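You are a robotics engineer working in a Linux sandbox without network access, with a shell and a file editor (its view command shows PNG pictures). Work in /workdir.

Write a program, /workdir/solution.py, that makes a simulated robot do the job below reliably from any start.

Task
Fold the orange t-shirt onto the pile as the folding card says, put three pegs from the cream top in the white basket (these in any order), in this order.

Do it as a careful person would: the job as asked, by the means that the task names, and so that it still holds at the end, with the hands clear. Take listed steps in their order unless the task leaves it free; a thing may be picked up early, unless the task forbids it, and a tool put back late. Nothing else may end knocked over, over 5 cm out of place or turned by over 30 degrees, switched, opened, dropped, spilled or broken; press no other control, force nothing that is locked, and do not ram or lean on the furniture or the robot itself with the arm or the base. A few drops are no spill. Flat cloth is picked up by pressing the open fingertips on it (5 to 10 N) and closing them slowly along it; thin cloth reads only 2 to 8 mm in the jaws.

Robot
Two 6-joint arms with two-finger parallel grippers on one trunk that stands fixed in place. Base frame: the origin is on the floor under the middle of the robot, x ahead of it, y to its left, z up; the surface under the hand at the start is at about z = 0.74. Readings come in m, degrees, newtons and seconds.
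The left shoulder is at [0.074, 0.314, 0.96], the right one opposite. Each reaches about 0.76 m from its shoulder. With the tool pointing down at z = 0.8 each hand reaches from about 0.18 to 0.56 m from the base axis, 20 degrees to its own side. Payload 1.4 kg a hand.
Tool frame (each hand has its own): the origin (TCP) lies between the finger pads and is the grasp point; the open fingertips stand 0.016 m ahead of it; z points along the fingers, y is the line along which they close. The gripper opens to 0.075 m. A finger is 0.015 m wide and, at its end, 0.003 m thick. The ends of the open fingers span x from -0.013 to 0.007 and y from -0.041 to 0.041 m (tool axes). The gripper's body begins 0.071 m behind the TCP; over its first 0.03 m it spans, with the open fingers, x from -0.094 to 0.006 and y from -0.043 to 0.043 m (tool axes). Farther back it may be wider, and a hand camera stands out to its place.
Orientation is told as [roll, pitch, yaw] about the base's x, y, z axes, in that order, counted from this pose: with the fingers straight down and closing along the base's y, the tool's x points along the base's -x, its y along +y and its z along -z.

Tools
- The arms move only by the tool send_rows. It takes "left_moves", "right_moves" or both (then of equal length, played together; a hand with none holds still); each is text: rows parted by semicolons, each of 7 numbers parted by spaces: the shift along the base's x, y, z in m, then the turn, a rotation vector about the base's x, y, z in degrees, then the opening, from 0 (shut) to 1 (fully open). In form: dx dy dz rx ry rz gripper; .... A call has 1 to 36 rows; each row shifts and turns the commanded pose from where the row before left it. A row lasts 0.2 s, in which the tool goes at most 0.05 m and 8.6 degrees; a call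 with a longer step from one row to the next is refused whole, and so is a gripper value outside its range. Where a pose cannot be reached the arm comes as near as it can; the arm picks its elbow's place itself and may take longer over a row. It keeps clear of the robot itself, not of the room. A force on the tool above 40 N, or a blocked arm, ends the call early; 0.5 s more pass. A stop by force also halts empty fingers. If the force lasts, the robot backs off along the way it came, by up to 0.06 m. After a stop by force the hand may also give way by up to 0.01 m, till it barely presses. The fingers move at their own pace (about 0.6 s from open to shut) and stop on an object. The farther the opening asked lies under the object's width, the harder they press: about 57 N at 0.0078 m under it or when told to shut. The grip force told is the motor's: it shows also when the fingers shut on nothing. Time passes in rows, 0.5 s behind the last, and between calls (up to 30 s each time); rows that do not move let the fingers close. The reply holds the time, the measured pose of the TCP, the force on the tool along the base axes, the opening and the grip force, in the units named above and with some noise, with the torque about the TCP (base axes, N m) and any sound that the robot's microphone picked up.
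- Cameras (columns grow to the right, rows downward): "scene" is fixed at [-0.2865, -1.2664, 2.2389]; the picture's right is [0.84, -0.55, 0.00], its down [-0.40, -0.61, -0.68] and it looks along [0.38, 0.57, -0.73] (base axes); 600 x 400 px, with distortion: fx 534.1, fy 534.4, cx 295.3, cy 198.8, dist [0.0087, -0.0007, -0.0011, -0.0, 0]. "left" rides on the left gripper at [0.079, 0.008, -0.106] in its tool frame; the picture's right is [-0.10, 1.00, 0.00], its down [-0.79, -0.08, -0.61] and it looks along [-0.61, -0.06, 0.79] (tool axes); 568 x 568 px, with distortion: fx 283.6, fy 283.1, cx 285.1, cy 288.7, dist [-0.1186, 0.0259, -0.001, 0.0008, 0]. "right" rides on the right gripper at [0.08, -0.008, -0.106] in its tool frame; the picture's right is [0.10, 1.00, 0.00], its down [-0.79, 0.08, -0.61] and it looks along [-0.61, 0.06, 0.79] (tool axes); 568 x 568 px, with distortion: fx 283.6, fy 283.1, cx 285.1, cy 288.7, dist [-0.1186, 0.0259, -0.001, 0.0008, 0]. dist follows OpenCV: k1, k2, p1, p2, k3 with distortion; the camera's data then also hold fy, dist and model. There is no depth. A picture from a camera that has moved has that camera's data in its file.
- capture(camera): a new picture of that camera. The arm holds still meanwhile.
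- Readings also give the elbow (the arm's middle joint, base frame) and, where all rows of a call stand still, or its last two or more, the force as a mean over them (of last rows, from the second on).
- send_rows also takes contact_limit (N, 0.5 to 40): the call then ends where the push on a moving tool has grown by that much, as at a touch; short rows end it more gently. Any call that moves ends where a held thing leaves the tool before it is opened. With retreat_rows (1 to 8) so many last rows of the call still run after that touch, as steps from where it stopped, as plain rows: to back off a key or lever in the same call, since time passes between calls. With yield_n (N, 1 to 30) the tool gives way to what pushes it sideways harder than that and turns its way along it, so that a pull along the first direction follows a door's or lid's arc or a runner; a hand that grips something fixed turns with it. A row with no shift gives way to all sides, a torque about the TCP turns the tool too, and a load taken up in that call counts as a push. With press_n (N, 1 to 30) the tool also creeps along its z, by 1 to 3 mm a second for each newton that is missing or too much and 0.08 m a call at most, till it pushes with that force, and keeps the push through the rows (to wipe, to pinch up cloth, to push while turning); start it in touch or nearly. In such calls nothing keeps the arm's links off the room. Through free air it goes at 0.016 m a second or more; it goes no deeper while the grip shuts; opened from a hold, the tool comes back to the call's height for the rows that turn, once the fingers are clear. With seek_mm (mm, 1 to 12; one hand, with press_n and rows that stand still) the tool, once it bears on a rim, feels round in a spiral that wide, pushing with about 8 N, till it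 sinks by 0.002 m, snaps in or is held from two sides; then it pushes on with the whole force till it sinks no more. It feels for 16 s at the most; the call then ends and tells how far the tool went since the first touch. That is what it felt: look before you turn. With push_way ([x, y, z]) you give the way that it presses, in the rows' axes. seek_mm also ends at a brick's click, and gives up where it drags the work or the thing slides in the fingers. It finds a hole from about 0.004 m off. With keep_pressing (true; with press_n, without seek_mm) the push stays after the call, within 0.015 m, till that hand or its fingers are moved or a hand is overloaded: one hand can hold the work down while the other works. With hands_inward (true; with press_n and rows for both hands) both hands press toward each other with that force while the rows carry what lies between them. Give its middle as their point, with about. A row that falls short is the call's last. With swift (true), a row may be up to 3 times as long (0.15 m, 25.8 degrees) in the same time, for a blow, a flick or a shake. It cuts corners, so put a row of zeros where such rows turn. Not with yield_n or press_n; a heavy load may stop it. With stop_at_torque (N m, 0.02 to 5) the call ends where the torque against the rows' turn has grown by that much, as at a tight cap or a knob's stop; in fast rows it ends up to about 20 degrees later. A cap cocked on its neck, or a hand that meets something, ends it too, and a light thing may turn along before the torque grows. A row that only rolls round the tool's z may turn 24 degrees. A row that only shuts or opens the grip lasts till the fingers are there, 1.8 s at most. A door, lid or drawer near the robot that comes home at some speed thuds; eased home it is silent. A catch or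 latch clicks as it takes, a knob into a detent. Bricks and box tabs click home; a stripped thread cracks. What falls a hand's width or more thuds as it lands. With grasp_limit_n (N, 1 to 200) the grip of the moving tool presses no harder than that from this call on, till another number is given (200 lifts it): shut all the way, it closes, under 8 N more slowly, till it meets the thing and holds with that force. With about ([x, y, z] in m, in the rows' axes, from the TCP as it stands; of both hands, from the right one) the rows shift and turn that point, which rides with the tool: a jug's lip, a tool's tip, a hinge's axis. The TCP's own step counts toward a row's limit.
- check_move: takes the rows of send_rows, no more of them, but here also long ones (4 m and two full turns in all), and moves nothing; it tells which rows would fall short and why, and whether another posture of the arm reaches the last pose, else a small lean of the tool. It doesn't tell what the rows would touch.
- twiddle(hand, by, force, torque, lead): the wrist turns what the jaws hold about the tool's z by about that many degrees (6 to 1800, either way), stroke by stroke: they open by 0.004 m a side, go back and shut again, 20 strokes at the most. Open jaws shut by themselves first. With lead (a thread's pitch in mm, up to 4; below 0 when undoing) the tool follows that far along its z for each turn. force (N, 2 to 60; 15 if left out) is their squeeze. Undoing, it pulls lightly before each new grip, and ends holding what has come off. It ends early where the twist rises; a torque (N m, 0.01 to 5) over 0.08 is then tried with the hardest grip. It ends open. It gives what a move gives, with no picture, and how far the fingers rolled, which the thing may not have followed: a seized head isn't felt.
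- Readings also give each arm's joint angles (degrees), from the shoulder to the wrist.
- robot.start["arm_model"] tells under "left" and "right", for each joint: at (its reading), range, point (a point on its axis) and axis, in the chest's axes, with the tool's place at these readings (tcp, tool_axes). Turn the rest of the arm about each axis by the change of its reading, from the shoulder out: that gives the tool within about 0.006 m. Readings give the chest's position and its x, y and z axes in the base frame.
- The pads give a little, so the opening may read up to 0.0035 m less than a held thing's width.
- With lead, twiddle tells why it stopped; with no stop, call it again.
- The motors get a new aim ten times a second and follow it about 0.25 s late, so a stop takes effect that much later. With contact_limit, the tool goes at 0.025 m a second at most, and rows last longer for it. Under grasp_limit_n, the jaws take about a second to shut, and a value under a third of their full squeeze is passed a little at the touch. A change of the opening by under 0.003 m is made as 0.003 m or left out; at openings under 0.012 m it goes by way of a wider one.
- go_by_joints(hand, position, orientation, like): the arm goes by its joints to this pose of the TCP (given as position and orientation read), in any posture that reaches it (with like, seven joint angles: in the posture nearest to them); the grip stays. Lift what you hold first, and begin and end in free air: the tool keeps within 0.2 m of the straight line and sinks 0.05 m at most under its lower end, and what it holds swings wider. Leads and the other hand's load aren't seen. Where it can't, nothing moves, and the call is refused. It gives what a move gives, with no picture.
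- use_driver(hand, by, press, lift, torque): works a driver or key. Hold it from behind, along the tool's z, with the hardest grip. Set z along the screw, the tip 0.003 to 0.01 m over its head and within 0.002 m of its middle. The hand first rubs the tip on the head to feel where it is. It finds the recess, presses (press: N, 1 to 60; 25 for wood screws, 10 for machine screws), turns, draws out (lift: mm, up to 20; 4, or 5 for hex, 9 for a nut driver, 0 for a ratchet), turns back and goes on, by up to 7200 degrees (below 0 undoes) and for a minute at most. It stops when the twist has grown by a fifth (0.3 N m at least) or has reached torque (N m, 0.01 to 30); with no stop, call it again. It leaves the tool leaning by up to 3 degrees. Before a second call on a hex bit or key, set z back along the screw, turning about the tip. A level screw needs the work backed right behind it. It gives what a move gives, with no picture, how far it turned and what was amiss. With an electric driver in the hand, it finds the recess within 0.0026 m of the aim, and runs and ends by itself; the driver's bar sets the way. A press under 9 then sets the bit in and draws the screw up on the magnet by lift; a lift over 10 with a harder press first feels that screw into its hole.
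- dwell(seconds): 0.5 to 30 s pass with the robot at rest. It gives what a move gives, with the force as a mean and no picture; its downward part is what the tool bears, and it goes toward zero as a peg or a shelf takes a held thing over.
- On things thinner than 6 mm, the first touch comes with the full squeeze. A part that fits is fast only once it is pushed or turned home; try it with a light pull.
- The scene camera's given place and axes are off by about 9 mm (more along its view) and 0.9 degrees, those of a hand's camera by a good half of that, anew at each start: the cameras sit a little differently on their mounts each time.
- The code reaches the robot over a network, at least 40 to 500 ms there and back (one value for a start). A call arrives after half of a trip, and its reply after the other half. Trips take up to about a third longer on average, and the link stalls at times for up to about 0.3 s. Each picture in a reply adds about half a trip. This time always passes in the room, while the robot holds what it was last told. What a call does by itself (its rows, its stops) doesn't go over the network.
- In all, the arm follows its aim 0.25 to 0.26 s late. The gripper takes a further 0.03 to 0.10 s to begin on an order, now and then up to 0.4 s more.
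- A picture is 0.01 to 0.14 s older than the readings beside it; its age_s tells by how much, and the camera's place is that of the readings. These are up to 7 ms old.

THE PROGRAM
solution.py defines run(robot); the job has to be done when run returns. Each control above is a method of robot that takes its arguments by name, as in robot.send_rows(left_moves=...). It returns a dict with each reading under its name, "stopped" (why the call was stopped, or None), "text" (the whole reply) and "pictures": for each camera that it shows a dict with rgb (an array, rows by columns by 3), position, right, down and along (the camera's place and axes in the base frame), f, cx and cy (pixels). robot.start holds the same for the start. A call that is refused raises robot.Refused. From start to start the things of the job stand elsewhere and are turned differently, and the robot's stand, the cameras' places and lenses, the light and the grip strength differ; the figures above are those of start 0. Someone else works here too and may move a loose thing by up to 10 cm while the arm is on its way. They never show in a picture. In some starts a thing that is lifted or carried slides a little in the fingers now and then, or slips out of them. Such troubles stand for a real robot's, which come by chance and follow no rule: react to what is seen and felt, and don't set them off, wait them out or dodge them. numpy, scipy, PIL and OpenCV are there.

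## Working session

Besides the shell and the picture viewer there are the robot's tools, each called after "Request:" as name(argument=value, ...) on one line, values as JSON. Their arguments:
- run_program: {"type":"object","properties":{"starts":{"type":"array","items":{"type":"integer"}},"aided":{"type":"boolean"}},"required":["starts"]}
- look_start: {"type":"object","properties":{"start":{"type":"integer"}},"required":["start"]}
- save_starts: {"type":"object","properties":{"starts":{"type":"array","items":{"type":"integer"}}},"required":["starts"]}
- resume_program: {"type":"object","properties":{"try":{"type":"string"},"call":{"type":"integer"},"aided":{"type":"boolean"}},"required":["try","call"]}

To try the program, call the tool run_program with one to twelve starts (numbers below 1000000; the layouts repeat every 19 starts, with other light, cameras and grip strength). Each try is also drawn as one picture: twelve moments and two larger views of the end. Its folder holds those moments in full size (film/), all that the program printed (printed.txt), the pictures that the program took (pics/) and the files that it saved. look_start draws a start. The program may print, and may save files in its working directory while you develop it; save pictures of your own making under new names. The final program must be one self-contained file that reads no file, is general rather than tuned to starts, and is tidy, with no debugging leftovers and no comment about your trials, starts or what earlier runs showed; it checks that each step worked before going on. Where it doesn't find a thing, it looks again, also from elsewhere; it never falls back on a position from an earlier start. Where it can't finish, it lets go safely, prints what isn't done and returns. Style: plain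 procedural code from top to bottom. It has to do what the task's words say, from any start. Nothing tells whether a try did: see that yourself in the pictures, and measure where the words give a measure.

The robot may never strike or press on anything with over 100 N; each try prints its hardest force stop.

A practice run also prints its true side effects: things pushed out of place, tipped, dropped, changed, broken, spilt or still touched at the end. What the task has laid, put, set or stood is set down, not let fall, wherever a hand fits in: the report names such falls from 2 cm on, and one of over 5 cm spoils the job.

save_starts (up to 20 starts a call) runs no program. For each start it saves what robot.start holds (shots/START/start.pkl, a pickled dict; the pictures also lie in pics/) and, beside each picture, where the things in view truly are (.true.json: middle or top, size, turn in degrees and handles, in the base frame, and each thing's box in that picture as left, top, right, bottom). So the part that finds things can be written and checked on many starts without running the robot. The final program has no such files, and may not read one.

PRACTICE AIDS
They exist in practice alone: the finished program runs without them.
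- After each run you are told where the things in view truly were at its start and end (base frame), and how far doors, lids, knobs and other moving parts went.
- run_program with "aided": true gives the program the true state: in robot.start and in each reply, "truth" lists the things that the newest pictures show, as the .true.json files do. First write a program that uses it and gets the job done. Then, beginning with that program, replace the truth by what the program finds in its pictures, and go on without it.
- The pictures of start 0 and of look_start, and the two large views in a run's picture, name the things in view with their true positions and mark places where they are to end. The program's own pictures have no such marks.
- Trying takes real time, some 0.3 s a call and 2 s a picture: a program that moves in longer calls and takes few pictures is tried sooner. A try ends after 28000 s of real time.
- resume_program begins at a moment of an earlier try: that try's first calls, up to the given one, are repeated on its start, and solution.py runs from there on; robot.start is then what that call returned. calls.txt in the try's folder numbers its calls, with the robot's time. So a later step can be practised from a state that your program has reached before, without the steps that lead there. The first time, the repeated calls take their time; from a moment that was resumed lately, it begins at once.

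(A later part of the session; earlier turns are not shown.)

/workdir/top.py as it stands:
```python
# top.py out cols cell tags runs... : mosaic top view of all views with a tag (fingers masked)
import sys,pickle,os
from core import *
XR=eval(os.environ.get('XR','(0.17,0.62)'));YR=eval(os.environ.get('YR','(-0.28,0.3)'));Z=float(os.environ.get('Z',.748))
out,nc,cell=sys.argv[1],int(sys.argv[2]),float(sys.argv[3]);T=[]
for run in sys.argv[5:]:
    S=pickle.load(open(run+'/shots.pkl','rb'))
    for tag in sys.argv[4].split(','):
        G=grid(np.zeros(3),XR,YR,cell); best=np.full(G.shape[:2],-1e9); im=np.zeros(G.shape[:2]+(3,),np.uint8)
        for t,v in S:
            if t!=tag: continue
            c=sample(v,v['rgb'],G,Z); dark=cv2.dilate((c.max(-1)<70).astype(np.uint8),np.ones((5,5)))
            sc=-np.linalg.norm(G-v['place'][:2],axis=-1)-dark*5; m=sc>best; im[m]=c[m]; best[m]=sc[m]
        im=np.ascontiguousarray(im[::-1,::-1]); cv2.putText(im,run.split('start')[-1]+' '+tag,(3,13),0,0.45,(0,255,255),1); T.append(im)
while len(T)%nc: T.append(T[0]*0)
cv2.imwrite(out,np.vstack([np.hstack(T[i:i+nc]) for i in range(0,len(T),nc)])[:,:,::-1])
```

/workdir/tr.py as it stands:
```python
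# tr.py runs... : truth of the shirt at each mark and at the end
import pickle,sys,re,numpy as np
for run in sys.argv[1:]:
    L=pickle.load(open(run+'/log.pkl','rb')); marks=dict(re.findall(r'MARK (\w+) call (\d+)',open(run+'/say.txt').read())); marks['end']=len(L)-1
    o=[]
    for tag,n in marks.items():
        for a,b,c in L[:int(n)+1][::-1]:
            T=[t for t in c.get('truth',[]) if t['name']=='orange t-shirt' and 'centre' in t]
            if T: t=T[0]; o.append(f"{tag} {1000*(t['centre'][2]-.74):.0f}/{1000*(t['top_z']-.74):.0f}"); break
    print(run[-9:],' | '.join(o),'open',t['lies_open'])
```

Request:
run_program(starts=[94,113,19,35,41,17], aided=true)

```text
start 94: the program ran to its end; ended at 169 s after 90 calls; force stops 1, the hardest at 40 N; side effects: none; picture: runs/013_start94/film.png
truly, at the start (base frame, m): orange t-shirt middle [0.465, -0.142, 0.742], its own corners (two of the hem, then the upper outer ends) [[0.314, 0.101, 0.742], [0.647, 0.078, 0.742], [0.708, -0.273, 0.743], [0.205, -0.239, 0.743]], the middle of its top edge [0.451, -0.344, 0.742], 100% lying open; peg middle [0.423, 0.54, 0.746], turned 53.0 degrees; white basket top [0.458, 0.337, 0.744], turned -64.0 degrees; peg middle [0.237, 0.428, 0.746], turned 135.0 degrees; peg middle [0.235, -0.567, 0.746], turned 168.0 degrees; folded orange t-shirt middle [0.453, -0.576, 0.771], turned -89.0 degrees; folded orange t-shirt middle [0.451, -0.573, 0.75], turned -91.0 degrees; white basket middle [0.458, 0.337, 0.765], turned -64.0 degrees; blue scrap tray middle [0.28, -0.76, 0.751], turned -90.0 degrees
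truly, at the end (base frame, m): orange t-shirt middle [0.557, -0.142, 0.752], its own corners (two of the hem, then the upper outer ends) [[0.656, -0.216, 0.758], [0.677, -0.159, 0.742], [0.57, -0.145, 0.775], [0.571, -0.165, 0.749]], the middle of its top edge [0.651, -0.177, 0.742], 27% lying open; peg middle [0.423, 0.54, 0.746], turned 53.0 degrees; white basket top [0.458, 0.337, 0.744], turned -64.0 degrees; peg middle [0.237, 0.428, 0.746], turned 135.0 degrees; peg middle [0.235, -0.567, 0.746], turned 168.0 degrees; folded orange t-shirt middle [0.446, -0.575, 0.771], turned -90.0 degrees; folded orange t-shirt middle [0.446, -0.573, 0.75], turned -93.0 degrees; white basket middle [0.458, 0.337, 0.765], turned -64.0 degrees; blue scrap tray middle [0.28, -0.76, 0.751], turned -90.0 degrees; folding card middle [0.731, -0.561, 0.881], turned -98.0 degrees; gumball machine leaflet middle [0.678, -0.965, 0.873], turned -90.0 degrees

start 113: the program ran to its end; ended at 152 s after 91 calls; force stops 0; side effects: none; picture: runs/013_start113/film.png
truly, at the start (base frame, m): orange t-shirt middle [0.465, -0.142, 0.742], its own corners (two of the hem, then the upper outer ends) [[0.314, 0.101, 0.742], [0.647, 0.078, 0.742], [0.708, -0.273, 0.743], [0.205, -0.239, 0.743]], the middle of its top edge [0.451, -0.344, 0.742], 100% lying open; peg middle [0.423, 0.54, 0.746], turned 53.0 degrees; white basket top [0.458, 0.337, 0.744], turned -64.0 degrees; peg middle [0.237, 0.428, 0.746], turned 135.0 degrees; peg middle [0.235, -0.567, 0.746], turned 168.0 degrees; folded orange t-shirt middle [0.453, -0.576, 0.771], turned -89.0 degrees; folded orange t-shirt middle [0.451, -0.573, 0.75], turned -91.0 degrees; white basket middle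 [0.458, 0.337, 0.765], turned -64.0 degrees; blue scrap tray middle [0.28, -0.76, 0.751], turned -90.0 degrees
truly, at the end (base frame, m): orange t-shirt middle [0.559, -0.152, 0.752], its own corners (two of the hem, then the upper outer ends) [[0.641, -0.21, 0.762], [0.673, -0.136, 0.752], [0.581, -0.194, 0.749], [0.572, -0.155, 0.75]], the middle of its top edge [0.664, -0.201, 0.742], 29% lying open; peg middle [0.423, 0.54, 0.746], turned 53.0 degrees; white basket top [0.458, 0.337, 0.744], turned -64.0 degrees; peg middle [0.237, 0.428, 0.746], turned 135.0 degrees; peg middle [0.235, -0.567, 0.746], turned 168.0 degrees; folded orange t-shirt middle [0.45, -0.576, 0.771], turned -89.0 degrees; folded orange t-shirt middle [0.449, -0.573, 0.75], turned -92.0 degrees; white basket middle [0.458, 0.337, 0.765], turned -64.0 degrees; blue scrap tray middle [0.28, -0.76, 0.751], turned -90.0 degrees; folding card middle [0.731, -0.561, 0.881], turned -98.0 degrees; new wheel middle [0.265, -0.895, 0.75], turned -90.0 degrees; gumball machine leaflet middle [0.678, -0.965, 0.873], turned -90.0 degrees

start 19: the program ran to its end; ended at 158 s after 95 calls; force stops 0; side effects: none; picture: runs/013_start19/film.png
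truly, at the start (base frame, m): orange t-shirt middle [0.465, -0.079, 0.742], its own corners (two of the hem, then the upper outer ends) [[0.63, -0.312, 0.742], [0.297, -0.309, 0.742], [0.213, 0.038, 0.743], [0.718, 0.034, 0.743]], the middle of its top edge [0.466, 0.124, 0.742], 100% lying open; peg middle [0.22, -0.562, 0.746], turned -78.0 degrees; peg middle [0.338, 0.467, 0.746], turned -148.0 degrees; peg middle [0.436, 0.449, 0.746], turned 176.0 degrees; folded orange t-shirt middle [0.397, -0.503, 0.771], turned -92.0 degrees; folded orange t-shirt middle [0.395, -0.503, 0.75], turned -95.0 degrees; white basket middle [0.424, 0.294, 0.765], turned -95.0 degrees; blue scrap tray middle [0.28, -0.71, 0.751], turned -90.0 degrees
truly, at the end (base frame, m): orange t-shirt middle [0.456, -0.039, 0.747], its own corners (two of the hem, then the upper outer ends) [[0.259, -0.134, 0.76], [0.238, -0.084, 0.758], [0.57, -0.037, 0.749], [0.54, 0.016, 0.779]], the middle of its top edge [0.643, 0.022, 0.742], 53% lying open; peg middle [0.22, -0.562, 0.746], turned -78.0 degrees; peg middle [0.338, 0.467, 0.746], turned -148.0 degrees; white basket middle [0.424, 0.294, 0.765], turned -95.0 degrees; folded orange t-shirt middle [0.394, -0.503, 0.771], turned -92.0 degrees; folded orange t-shirt middle [0.393, -0.503, 0.75], turned -95.0 degrees; blue scrap tray middle [0.28, -0.71, 0.751], turned -90.0 degrees; folding card middle [0.749, -0.533, 0.881], turned -89.0 degrees

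start 35: the program ran to its end; ended at 172 s after 104 calls; force stops 0; side effects: none; picture: runs/013_start35/film.png
truly, at the start (base frame, m): orange t-shirt middle [0.515, -0.142, 0.742], its own corners (two of the hem, then the upper outer ends) [[0.334, 0.079, 0.742], [0.666, 0.101, 0.742], [0.775, -0.24, 0.743], [0.271, -0.272, 0.743]], the middle of its top edge [0.529, -0.344, 0.742], 100% lying open; peg middle [0.42, 0.519, 0.746], turned -2.0 degrees; white basket top [0.48, 0.338, 0.744], turned -93.0 degrees; peg middle [0.647, 0.315, 0.746], turned -105.0 degrees; peg middle [0.275, -0.62, 0.746], turned 6.0 degrees; folded orange t-shirt middle [0.482, -0.506, 0.771], turned -112.0 degrees; folded orange t-shirt middle [0.48, -0.498, 0.75], turned -115.0 degrees; white basket middle [0.48, 0.338, 0.765], turned -93.0 degrees; blue scrap tray middle [0.33, -0.76, 0.751], turned -90.0 degrees
truly, at the end (base frame, m): orange t-shirt middle [0.517, -0.535, 0.801], its own corners (two of the hem, then the upper outer ends) [[0.645, -0.562, 0.764], [0.619, -0.562, 0.767], [0.466, -0.507, 0.782], [0.463, -0.548, 0.824]], the middle of its top edge [0.518, -0.553, 0.783], 22% lying open; peg middle [0.42, 0.519, 0.746], turned -2.0 degrees; white basket top [0.48, 0.338, 0.744], turned -93.0 degrees; peg middle [0.275, -0.62, 0.746], turned 6.0 degrees; folded orange t-shirt middle [0.482, -0.506, 0.771], turned -112.0 degrees; white basket middle [0.48, 0.338, 0.765], turned -93.0 degrees; folded orange t-shirt middle [0.48, -0.498, 0.75], turned -115.0 degrees; blue scrap tray middle [0.33, -0.76, 0.751], turned -90.0 degrees; folding card middle [0.769, -0.555, 0.881], turned -95.0 degrees; new wheel middle [0.315, -0.895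, 0.75], turned -90.0 degrees

start 41: the program ran to its end; ended at 140 s after 93 calls; force stops 0; side effects: none; picture: runs/013_start41/film.png
truly, at the start (base frame, m): orange t-shirt middle [0.465, 0.009, 0.742], its own corners (two of the hem, then the upper outer ends) [[0.295, 0.238, 0.742], [0.629, 0.243, 0.742], [0.719, -0.103, 0.743], [0.214, -0.109, 0.743]], the middle of its top edge [0.468, -0.194, 0.742], 100% lying open; peg middle [0.537, -0.613, 0.746], turned 54.0 degrees; white basket top [0.444, 0.425, 0.744], turned -81.0 degrees; peg middle [0.255, 0.39, 0.746], turned 168.0 degrees; peg middle [0.411, 0.652, 0.746], turned -37.0 degrees; blue scrap tray middle [0.28, -0.61, 0.751], turned -90.0 degrees; folded orange t-shirt middle [0.376, -0.388, 0.771], turned -80.0 degrees; folded orange t-shirt middle [0.375, -0.378, 0.75], turned -83.0 degrees; new wheel middle [0.265, -0.745, 0.75], turned -90.0 degrees; white basket middle [0.444, 0.425, 0.765], turned -81.0 degrees; clear globe middle [0.305, -0.945, 0.859], turned -90.0 degrees; globe lid middle [0.305, -0.945, 0.913], turned -90.0 degrees; folding card middle [0.725, -0.421, 0.881], turned -103.0 degrees; lock knob middle [0.305, -0.945, 0.934], turned -90.0 degrees; baffle plate middle [0.305, -0.945, 0.815], turned -90.0 degrees; machine body middle [0.299, -0.945, 0.837], turned -90.0 degrees
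truly, at the end (base frame, m): orange t-shirt middle [0.402, -0.382, 0.803], its own corners (two of the hem, then the upper outer ends) [[0.49, -0.277, 0.782], [0.524, -0.337, 0.783], [0.422, -0.434, 0.783], [0.395, -0.412, 0.794]], the middle of its top edge [0.445, -0.375, 0.793], 22% lying open; peg middle [0.537, -0.613, 0.746], turned 54.0 degrees; white basket top [0.444, 0.425, 0.744], turned -81.0 degrees; peg middle [0.255, 0.39, 0.746], turned 168.0 degrees; peg middle [0.411, 0.652, 0.746], turned -37.0 degrees; folded orange t-shirt middle [0.376, -0.388, 0.771], turned -80.0 degrees; folded orange t-shirt middle [0.375, -0.378, 0.75], turned -83.0 degrees; white basket middle [0.444, 0.425, 0.765], turned -81.0 degrees; blue scrap tray middle [0.28, -0.61, 0.751], turned -90.0 degrees; new wheel middle [0.265, -0.745, 0.75], turned -90.0 degrees; folding card middle [0.725, -0.421, 0.881], turned -103.0 degrees

start 17: the program ran to its end; ended at 167 s after 99 calls; force stops 0; side effects: none; picture: runs/013_start17/film.png
truly, at the start (base frame, m): orange t-shirt middle [0.514, -0.129, 0.742], its own corners (two of the hem, then the upper outer ends) [[0.705, -0.342, 0.742], [0.373, -0.377, 0.742], [0.251, -0.042, 0.743], [0.753, 0.012, 0.743]], the middle of its top edge [0.493, 0.072, 0.742], 100% lying open; peg middle [0.29, -0.518, 0.746], turned 142.0 degrees; white basket top [0.5, 0.258, 0.744], turned -73.0 degrees; peg middle [0.315, 0.261, 0.746], turned -73.0 degrees; peg middle [0.469, 0.472, 0.746], turned 2.0 degrees; folded orange t-shirt middle [0.499, -0.527, 0.771], turned -104.0 degrees; white basket middle [0.5, 0.258, 0.765], turned -73.0 degrees; folded orange t-shirt middle [0.497, -0.525, 0.75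], turned -107.0 degrees; blue scrap tray middle [0.33, -0.76, 0.751], turned -90.0 degrees
truly, at the end (base frame, m): orange t-shirt middle [0.526, -0.559, 0.803], its own corners (two of the hem, then the upper outer ends) [[0.576, -0.515, 0.783], [0.542, -0.598, 0.783], [0.567, -0.54, 0.822], [0.531, -0.622, 0.802]], the middle of its top edge [0.585, -0.587, 0.783], 24% lying open; peg middle [0.29, -0.518, 0.746], turned 142.0 degrees; white basket top [0.5, 0.258, 0.744], turned -73.0 degrees; peg middle [0.315, 0.261, 0.746], turned -73.0 degrees; peg middle [0.469, 0.472, 0.746], turned 2.0 degrees; white basket middle [0.5, 0.258, 0.765], turned -73.0 degrees; folded orange t-shirt middle [0.499, -0.527, 0.771], turned -104.0 degrees; folded orange t-shirt middle [0.497, -0.525, 0.75], turned -107.0 degrees; blue scrap tray middle [0.33, -0.76, 0.751], turned -90.0 degrees; folding card middle [0.798, -0.538, 0.881], turned -97.0 degrees; new wheel middle [0.315, -0.895, 0.75], turned -90.0 degrees
```

```bash
cd /workdir; R=$(for n in 94 113 19 35 41 17; do echo runs/013_start$n; done); python3 tr.py $R; for r in $R; do echo == $r; grep -h "pinched\|PRESW\|NEAR\|FAR\|TURNED\|SCOOPED\|PACKET\|stop=[^N]\|reach\|Error" $r/say.txt | sed 's/ l \[.*rot.*//' | cut -c1-260; done; XR="(0.17,0.74)" YR="(-0.38,0.22)" python3 top.py v/a.png 8 0.0026 near4,far4,turned,half5 $R
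```

```text
3_start94 survey 2/7 | near 5/38 | slid 5/38 | far 8/41 | turned 7/41 | half 12/41 | end 12/41 open 0.27
_start113 survey 2/7 | near 5/35 | slid 5/35 | far 7/31 | turned 7/33 | half 12/39 | end 12/39 open 0.29
3_start19 survey 2/7 | near 4/32 | slid 4/32 | far 7/46 | turned 7/39 | half 7/38 | end 7/39 open 0.53
3_start35 survey 2/7 | near 4/21 | slid 4/23 | far 6/28 | turned 6/27 | half 6/27 | end 61/114 open 0.22
3_start41 survey 2/7 | near 4/23 | slid 4/22 | far 7/31 | turned 7/31 | half 7/34 | end 63/126 open 0.22
3_start17 survey 2/7 | near 4/29 | slid 4/29 | far 7/29 | turned 7/29 | half 14/48 | end 63/95 open 0.24
== runs/013_start94
pinched {'left': 0.0034, 'right': 0.0025}
NEAR [-1.6558  5.4778  4.7989] 314 [0.0824 0.0857]
pinched {'left': 0.0038, 'right': 0.0027}
FAR [0.0962 0.066 ] [0.0822 0.1153] None
  #53 send_rows [] t=104.4 wall=688 stop=None | l [0.3059, -0.0577, 0.7617] F[-3.7, 7.0, 4.1] w0.008 0.0 | r [0.5248, -0.1061, 0.762] F[1.3, -0.8, 4.6] w0.0078 0.1 left hand out of reach, approached as far as the arm can: row 17 (row 17: the arm would meet the
  #54 send_rows [] t=105.4 wall=702 stop=None | l [0.3059, -0.0576, 0.7623] F[-3.1, 6.4, 2.6] w0.008 0.1 | r [0.5247, -0.1062, 0.7656] F[-5.6, -4.2, 0.5] w0.0078 0.1 left hand out of reach, approached as far as the arm can: row 1 (row 1: the arm would meet the
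TURNED [   4.2911   94.6448 -511.7491] [0.0928 0.0892] [0.0931 0.089 ]
  #60 send_rows [] t=115.8 wall=762 stop=stopped in row 3 (right hand): the force on the tool passed its limit at 40 N (the readings are from after the stop); the commanded pose is now the measured one | l [0.3058, 0.0094, 0.762] F[-0.2, 1.4, 3.8] w0.0359 0.1 
pinched {'left': 0.0046, 'right': 0.0032}
PACKET [4.2159 3.7335 7.3675] 209
  #72 send_rows [] t=141.5 wall=935 stop=None | r [0.462, -0.0969, 0.8439] F[-0.1, 0.4, 2.5] w0.0549 0.1 right hand out of reach, approached as far as the arm can: row 11 (row 11: the arm would meet the other arm; short by 0.004 m and 1.0 degrees)
  #74 send_rows [] t=143.1 wall=938 stop=None | r [0.4655, -0.0954, 0.8467] F[0.6, -0.3, 3.2] w0.0509 0.0 right hand out of reach, approached as far as the arm can: row 1 (row 1: the arm would meet the other arm; short by 0.033 m and 2.0 degrees)
SCOOPED 0.0509 [0.6, -0.3, 3.2]
== runs/013_start113
pinched {'left': 0.0034, 'right': 0.0023}
NEAR [-5.8481 -2.4355 -1.4296] 321 [0.087  0.0735]
pinched {'left': 0.0031, 'right': 0.0025}
FAR [0.1141 0.0666] [0.0805 0.1144] None
  #53 send_rows [] t=90.8 wall=631 stop=None | l [0.3087, -0.062, 0.7609] F[-3.5, 9.4, 9.5] w0.0077 0.0 | r [0.5329, -0.1089, 0.7664] F[-7.0, -5.5, 1.9] w0.007 0.1 left hand out of reach, approached as far as the arm can: row 18 (row 18: the arm would meet the
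  #54 send_rows [] t=91.6 wall=640 stop=None | l [0.3088, -0.0628, 0.7619] F[-3.4, 7.7, 5.0] w0.0077 0.1 | r [0.5325, -0.1074, 0.7728] F[-5.8, -5.6, 1.6] w0.0072 0.0 left hand out of reach, approached as far as the arm can: row 1 (row 1: the arm would meet the
TURNED [   5.2987   91.2409 -514.7867] [0.0988 0.0901] [0.0982 0.0911]
pinched {'left': 0.004, 'right': 0.004}
PACKET [-0.4737 -3.6725 25.5464] 220
  #73 send_rows [] t=128.2 wall=912 stop=None | r [0.4495, -0.0919, 0.8495] F[-0.8, -0.8, 2.3] w0.0538 0.1 right hand out of reach, approached as far as the arm can: row 11 (row 11: the arm would meet the other arm; short by 0.012 m and 4.0 degrees)
  #75 send_rows [] t=129.1 wall=915 stop=None | r [0.4494, -0.092, 0.8494] F[-0.4, 0.1, 1.3] w0.0538 0.0 right hand out of reach, approached as far as the arm can: row 1 (row 1: the arm would meet the other arm; short by 0.035 m and 2.0 degrees)
SCOOPED 0.0538 [-0.4, 0.1, 1.3]
== runs/013_start19
pinched {'right': 0.003, 'left': 0.0037} r [ 8.4  1.  -5.8] rot [1.6 0.5 0.1]
NEAR [ 1.0505 -4.2547 -0.0164] 249 [0.0974 0.0849]
pinched {'right': 0.0041, 'left': 0.0026} r [ 4.3 -0.6 -5.3] rot [1.5 0.6 0.2]
FAR [0.1067 0.0663] [0.0908 0.1231] None
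  #53 send_rows [] t=98.5 wall=713 stop=None | l [0.5063, -0.0458, 0.7689] F[-8.0, 6.2, 5.2] w0.0081 0.1 | r [0.297, -0.0867, 0.7594] F[-2.9, -3.6, 4.0] w0.0081 0.1 left hand out of reach, approached as far as the arm can: row 18 (row 18: the arm would meet th
  #55 send_rows [] t=100.7 wall=735 stop=None | l [0.4892, -0.031, 0.7914] F[6.2, -5.8, -1.0] w0.0144 0.1 | r [0.293, -0.0893, 0.7875] F[0.5, 0.4, -2.3] w0.0152 0.1 right hand out of reach, approached as far as the arm can: row 1 (row 1: the arm would meet the
TURNED [  6.5856 -50.2861 240.497 ] [0.1046 0.0969] [0.1048 0.0969]
  #58 send_rows [] t=102.6 wall=748 stop=None | l [0.4803, -0.0265, 0.7873] F[6.6, -4.7, -0.9] w0.0725 0.1 | r [0.2963, -0.0889, 0.7916] F[3.4, 1.9, -1.1] w0.0725 0.1 left hand out of reach, approached as far as the arm can: row 1 (row 1: the arm would meet th
  #59 send_rows [] t=104.0 wall=754 stop=None | l [0.4815, -0.0273, 0.7844] F[6.8, -5.1, -1.9] w0.0355 0.0 | r [0.2973, -0.0877, 0.7895] F[1.7, 1.5, -0.1] w0.0355 0.0 left hand out of reach, approached as far as the arm can: row 1 (row 1: the arm would meet th
  #61 send_rows [] t=105.7 wall=767 stop=None | l [0.4846, -0.0294, 0.7716] F[3.7, -2.7, 0.0] w0.0355 0.1 | r [0.2991, -0.0865, 0.7637] F[0.0, -0.1, 1.1] w0.0355 0.0 left hand out of reach, approached as far as the arm can: row 1 (row 1: the arm would meet the
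pinched {'left': 0.0078, 'right': 0.003}
  #64 send_rows [] t=114.9 wall=883 stop=stopped in row 3 (left hand): the arm was blocked (arm near the other arm); the commanded pose is now the measured one | l [0.4861, -0.0355, 0.7747] F[-6.0, 4.6, 0.7] w0.0078 7.9 | r [0.308, -0.0775, 0.7621] F[-1.6, -1.
  #65 send_rows [] t=115.7 wall=892 stop=stopped in row 1 (left hand): the arm was blocked (arm near the other arm); the commanded pose is now the measured one | l [0.4849, -0.0351, 0.7756] F[1.6, -1.0, -1.0] w0.0078 7.5 | r [0.3075, -0.0777, 0.7623] F[0.1, -0
  #66 send_rows [] t=116.5 wall=899 stop=stopped in row 1 (left hand): the arm was blocked (arm near the other arm); the commanded pose is now the measured one | l [0.4847, -0.0351, 0.7757] F[-1.7, 1.3, -0.1] w0.0078 7.4 | r [0.3075, -0.0776, 0.7623] F[-0.1, 0
  #68 send_rows [] t=118.5 wall=916 stop=stopped in row 6 (right hand): the arm was blocked (arm near the other arm); the commanded pose is now the measured one | l [0.493, -0.0318, 0.774] F[4.5, -4.2, -2.4] w0.0226 0.1 | r [0.3155, -0.0758, 0.7635] F[2.4, 0.6
  #69 send_rows [] t=119.4 wall=924 stop=stopped in row 2 (left hand): the arm was blocked (arm near the other arm); the commanded pose is now the measured one | l [0.4929, -0.0321, 0.7728] F[-0.6, 1.2, -0.7] w0.0226 0.0 | r [0.3157, -0.0761, 0.7635] F[1.9, -0
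  #70 send_rows [] t=120.8 wall=934 stop=stopped in row 4 (left hand): the arm was blocked (arm near the other arm); the commanded pose is now the measured one | l [0.4956, -0.0281, 0.7714] F[4.6, -2.1, 1.9] w0.0226 0.0 | r [0.3178, -0.0761, 0.7633] F[2.2, 1.4
  #71 send_rows [] t=122.2 wall=945 stop=None | l [0.4965, -0.0189, 0.7903] F[6.3, -4.4, -1.2] w0.0285 0.0 | r [0.3217, -0.0836, 0.7683] F[1.0, -0.2, -3.1] w0.0281 0.1 right hand out of reach, approached as far as the arm can: row 1 (row 1: the arm would meet 
PACKET [-10.5505   5.6464   7.04  ] 53
SCOOPED 0.0 [-1.8, -1.7, 3.2]
== runs/013_start35
pinched {'left': 0.003, 'right': 0.0026}
PRESWEEP 0.762
NEAR [-8.3941  1.39   40.3493] 321 [0.0972 0.0909]
pinched {'left': 0.0036, 'right': 0.002}
PRESWEEP 0.77
FAR [0.1159 0.1496] [0.088  0.0305] None
  #67 send_rows [] t=111.5 wall=724 stop=None | l [0.3409, -0.0136, 0.8487] F[2.0, -2.8, -1.1] w0.035 0.0 | r [0.4913, -0.1024, 0.8509] F[6.2, 3.9, 0.8] w0.035 0.1 left hand out of reach, approached as far as the arm can: row 4 (row 4: the arm would meet the o
TURNED [  4.5008  14.7858 -86.6634] [0.1015 0.094 ] [0.1023 0.0938]
  #70 send_rows [] t=113.4 wall=729 stop=None | l [0.3358, -0.0049, 0.8445] F[3.8, -4.6, -0.2] w0.0719 0.1 | r [0.4819, -0.1097, 0.8472] F[7.4, 2.2, 0.3] w0.0719 0.0 right hand out of reach, approached as far as the arm can: row 1 (row 1: the arm would meet th
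pinched {'left': 0.0, 'right': 0.0}
PACKET [ -1.3507  -7.514  -92.4618] 201
SCOOPED 0.004 [-3.8, -3.0, 3.1]
== runs/013_start41
pinched {'left': 0.003, 'right': 0.003}
NEAR [-1.9065  1.3582 -3.9299] 281 [0.0967 0.0932]
pinched {'left': 0.0027, 'right': 0.0027}
FAR [0.1012 0.0908] [0.0736 0.1011] None
  #57 send_rows [] t=89.6 wall=625 stop=None | l [0.3016, 0.0415, 0.8157] F[-0.6, -0.7, -1.7] w0.0201 0.1 | r [0.4873, -0.0116, 0.8312] F[6.4, 3.4, 0.9] w0.0201 0.1 left hand out of reach, approached as far as the arm can: row 2 (row 2: the arm would meet the 
TURNED [   5.7195   21.6059 -116.1094] [0.0986 0.0959] [0.0986 0.0961]
  #60 send_rows [] t=91.5 wall=630 stop=None | l [0.3007, 0.0463, 0.8191] F[1.8, -2.3, -0.9] w0.0726 0.1 | r [0.4782, -0.0177, 0.8221] F[4.7, 4.0, -0.6] w0.0722 0.1 right hand out of reach, approached as far as the arm can: row 1 (row 1: the arm would meet the
pinched {'left': 0.003, 'right': 0.0027}
  #66 send_rows [] t=98.8 wall=690 stop=None | l [0.3044, 0.0432, 0.7592] F[1.9, -3.4, 4.0] w0.003 42.5 | r [0.4851, -0.0126, 0.7608] F[3.9, 3.6, 3.2] w0.0027 49.5 right hand out of reach, approached as far as the arm can: row 1 (row 1: the arm would meet the 
  #68 send_rows [] t=101.0 wall=719 stop=None | l [0.331, 0.0429, 0.7663] F[-3.8, 2.5, 0.9] w0.022 0.0 | r [0.5188, -0.0198, 0.771] F[-8.4, -4.3, 0.3] w0.0224 0.0 left hand out of reach, approached as far as the arm can: row 6 (row 6: the arm would meet the ot
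PACKET [ -0.0801  -0.5061 -43.5639] 138
SCOOPED 0.0008 [0.0, -2.4, 2.7]
== runs/013_start17
pinched {'right': 0.0036, 'left': 0.0026} r [10.7  0.7 -5.2] rot [-2.2  0.1 -0.5]
PRESWEEP 0.772
NEAR [ 2.2247 -2.5018 -7.5057] 318 [0.1053 0.0717]
pinched {'right': 0.0026, 'left': 0.0017} r [ 6.   1.7 -7.1] rot [-1.4  0.6 -0.6]
PRESWEEP 0.77
FAR [0.1003 0.1129] [0.1015 0.0614] None
  #60 send_rows [] t=100.5 wall=732 stop=stopped in row 22 (left hand): the arm was blocked (arm near the other arm); the commanded pose is now the measured one | l [0.5316, -0.0481, 0.766] F[1.1, 0.7, 1.6] w0.0072 0.0 | r [0.3209, -0.0919, 0.76] F[0.5, 1.6, 0
TURNED [ 10.1748 -22.2487 112.5006] [0.0976 0.0868] [0.0978 0.0866]
pinched {'left': 0.0046, 'right': 0.0046}
PACKET [ 30.0599   4.3021 -22.4672] 161
SCOOPED 0.0036 [-2.1, -2.2, 5.2]
```

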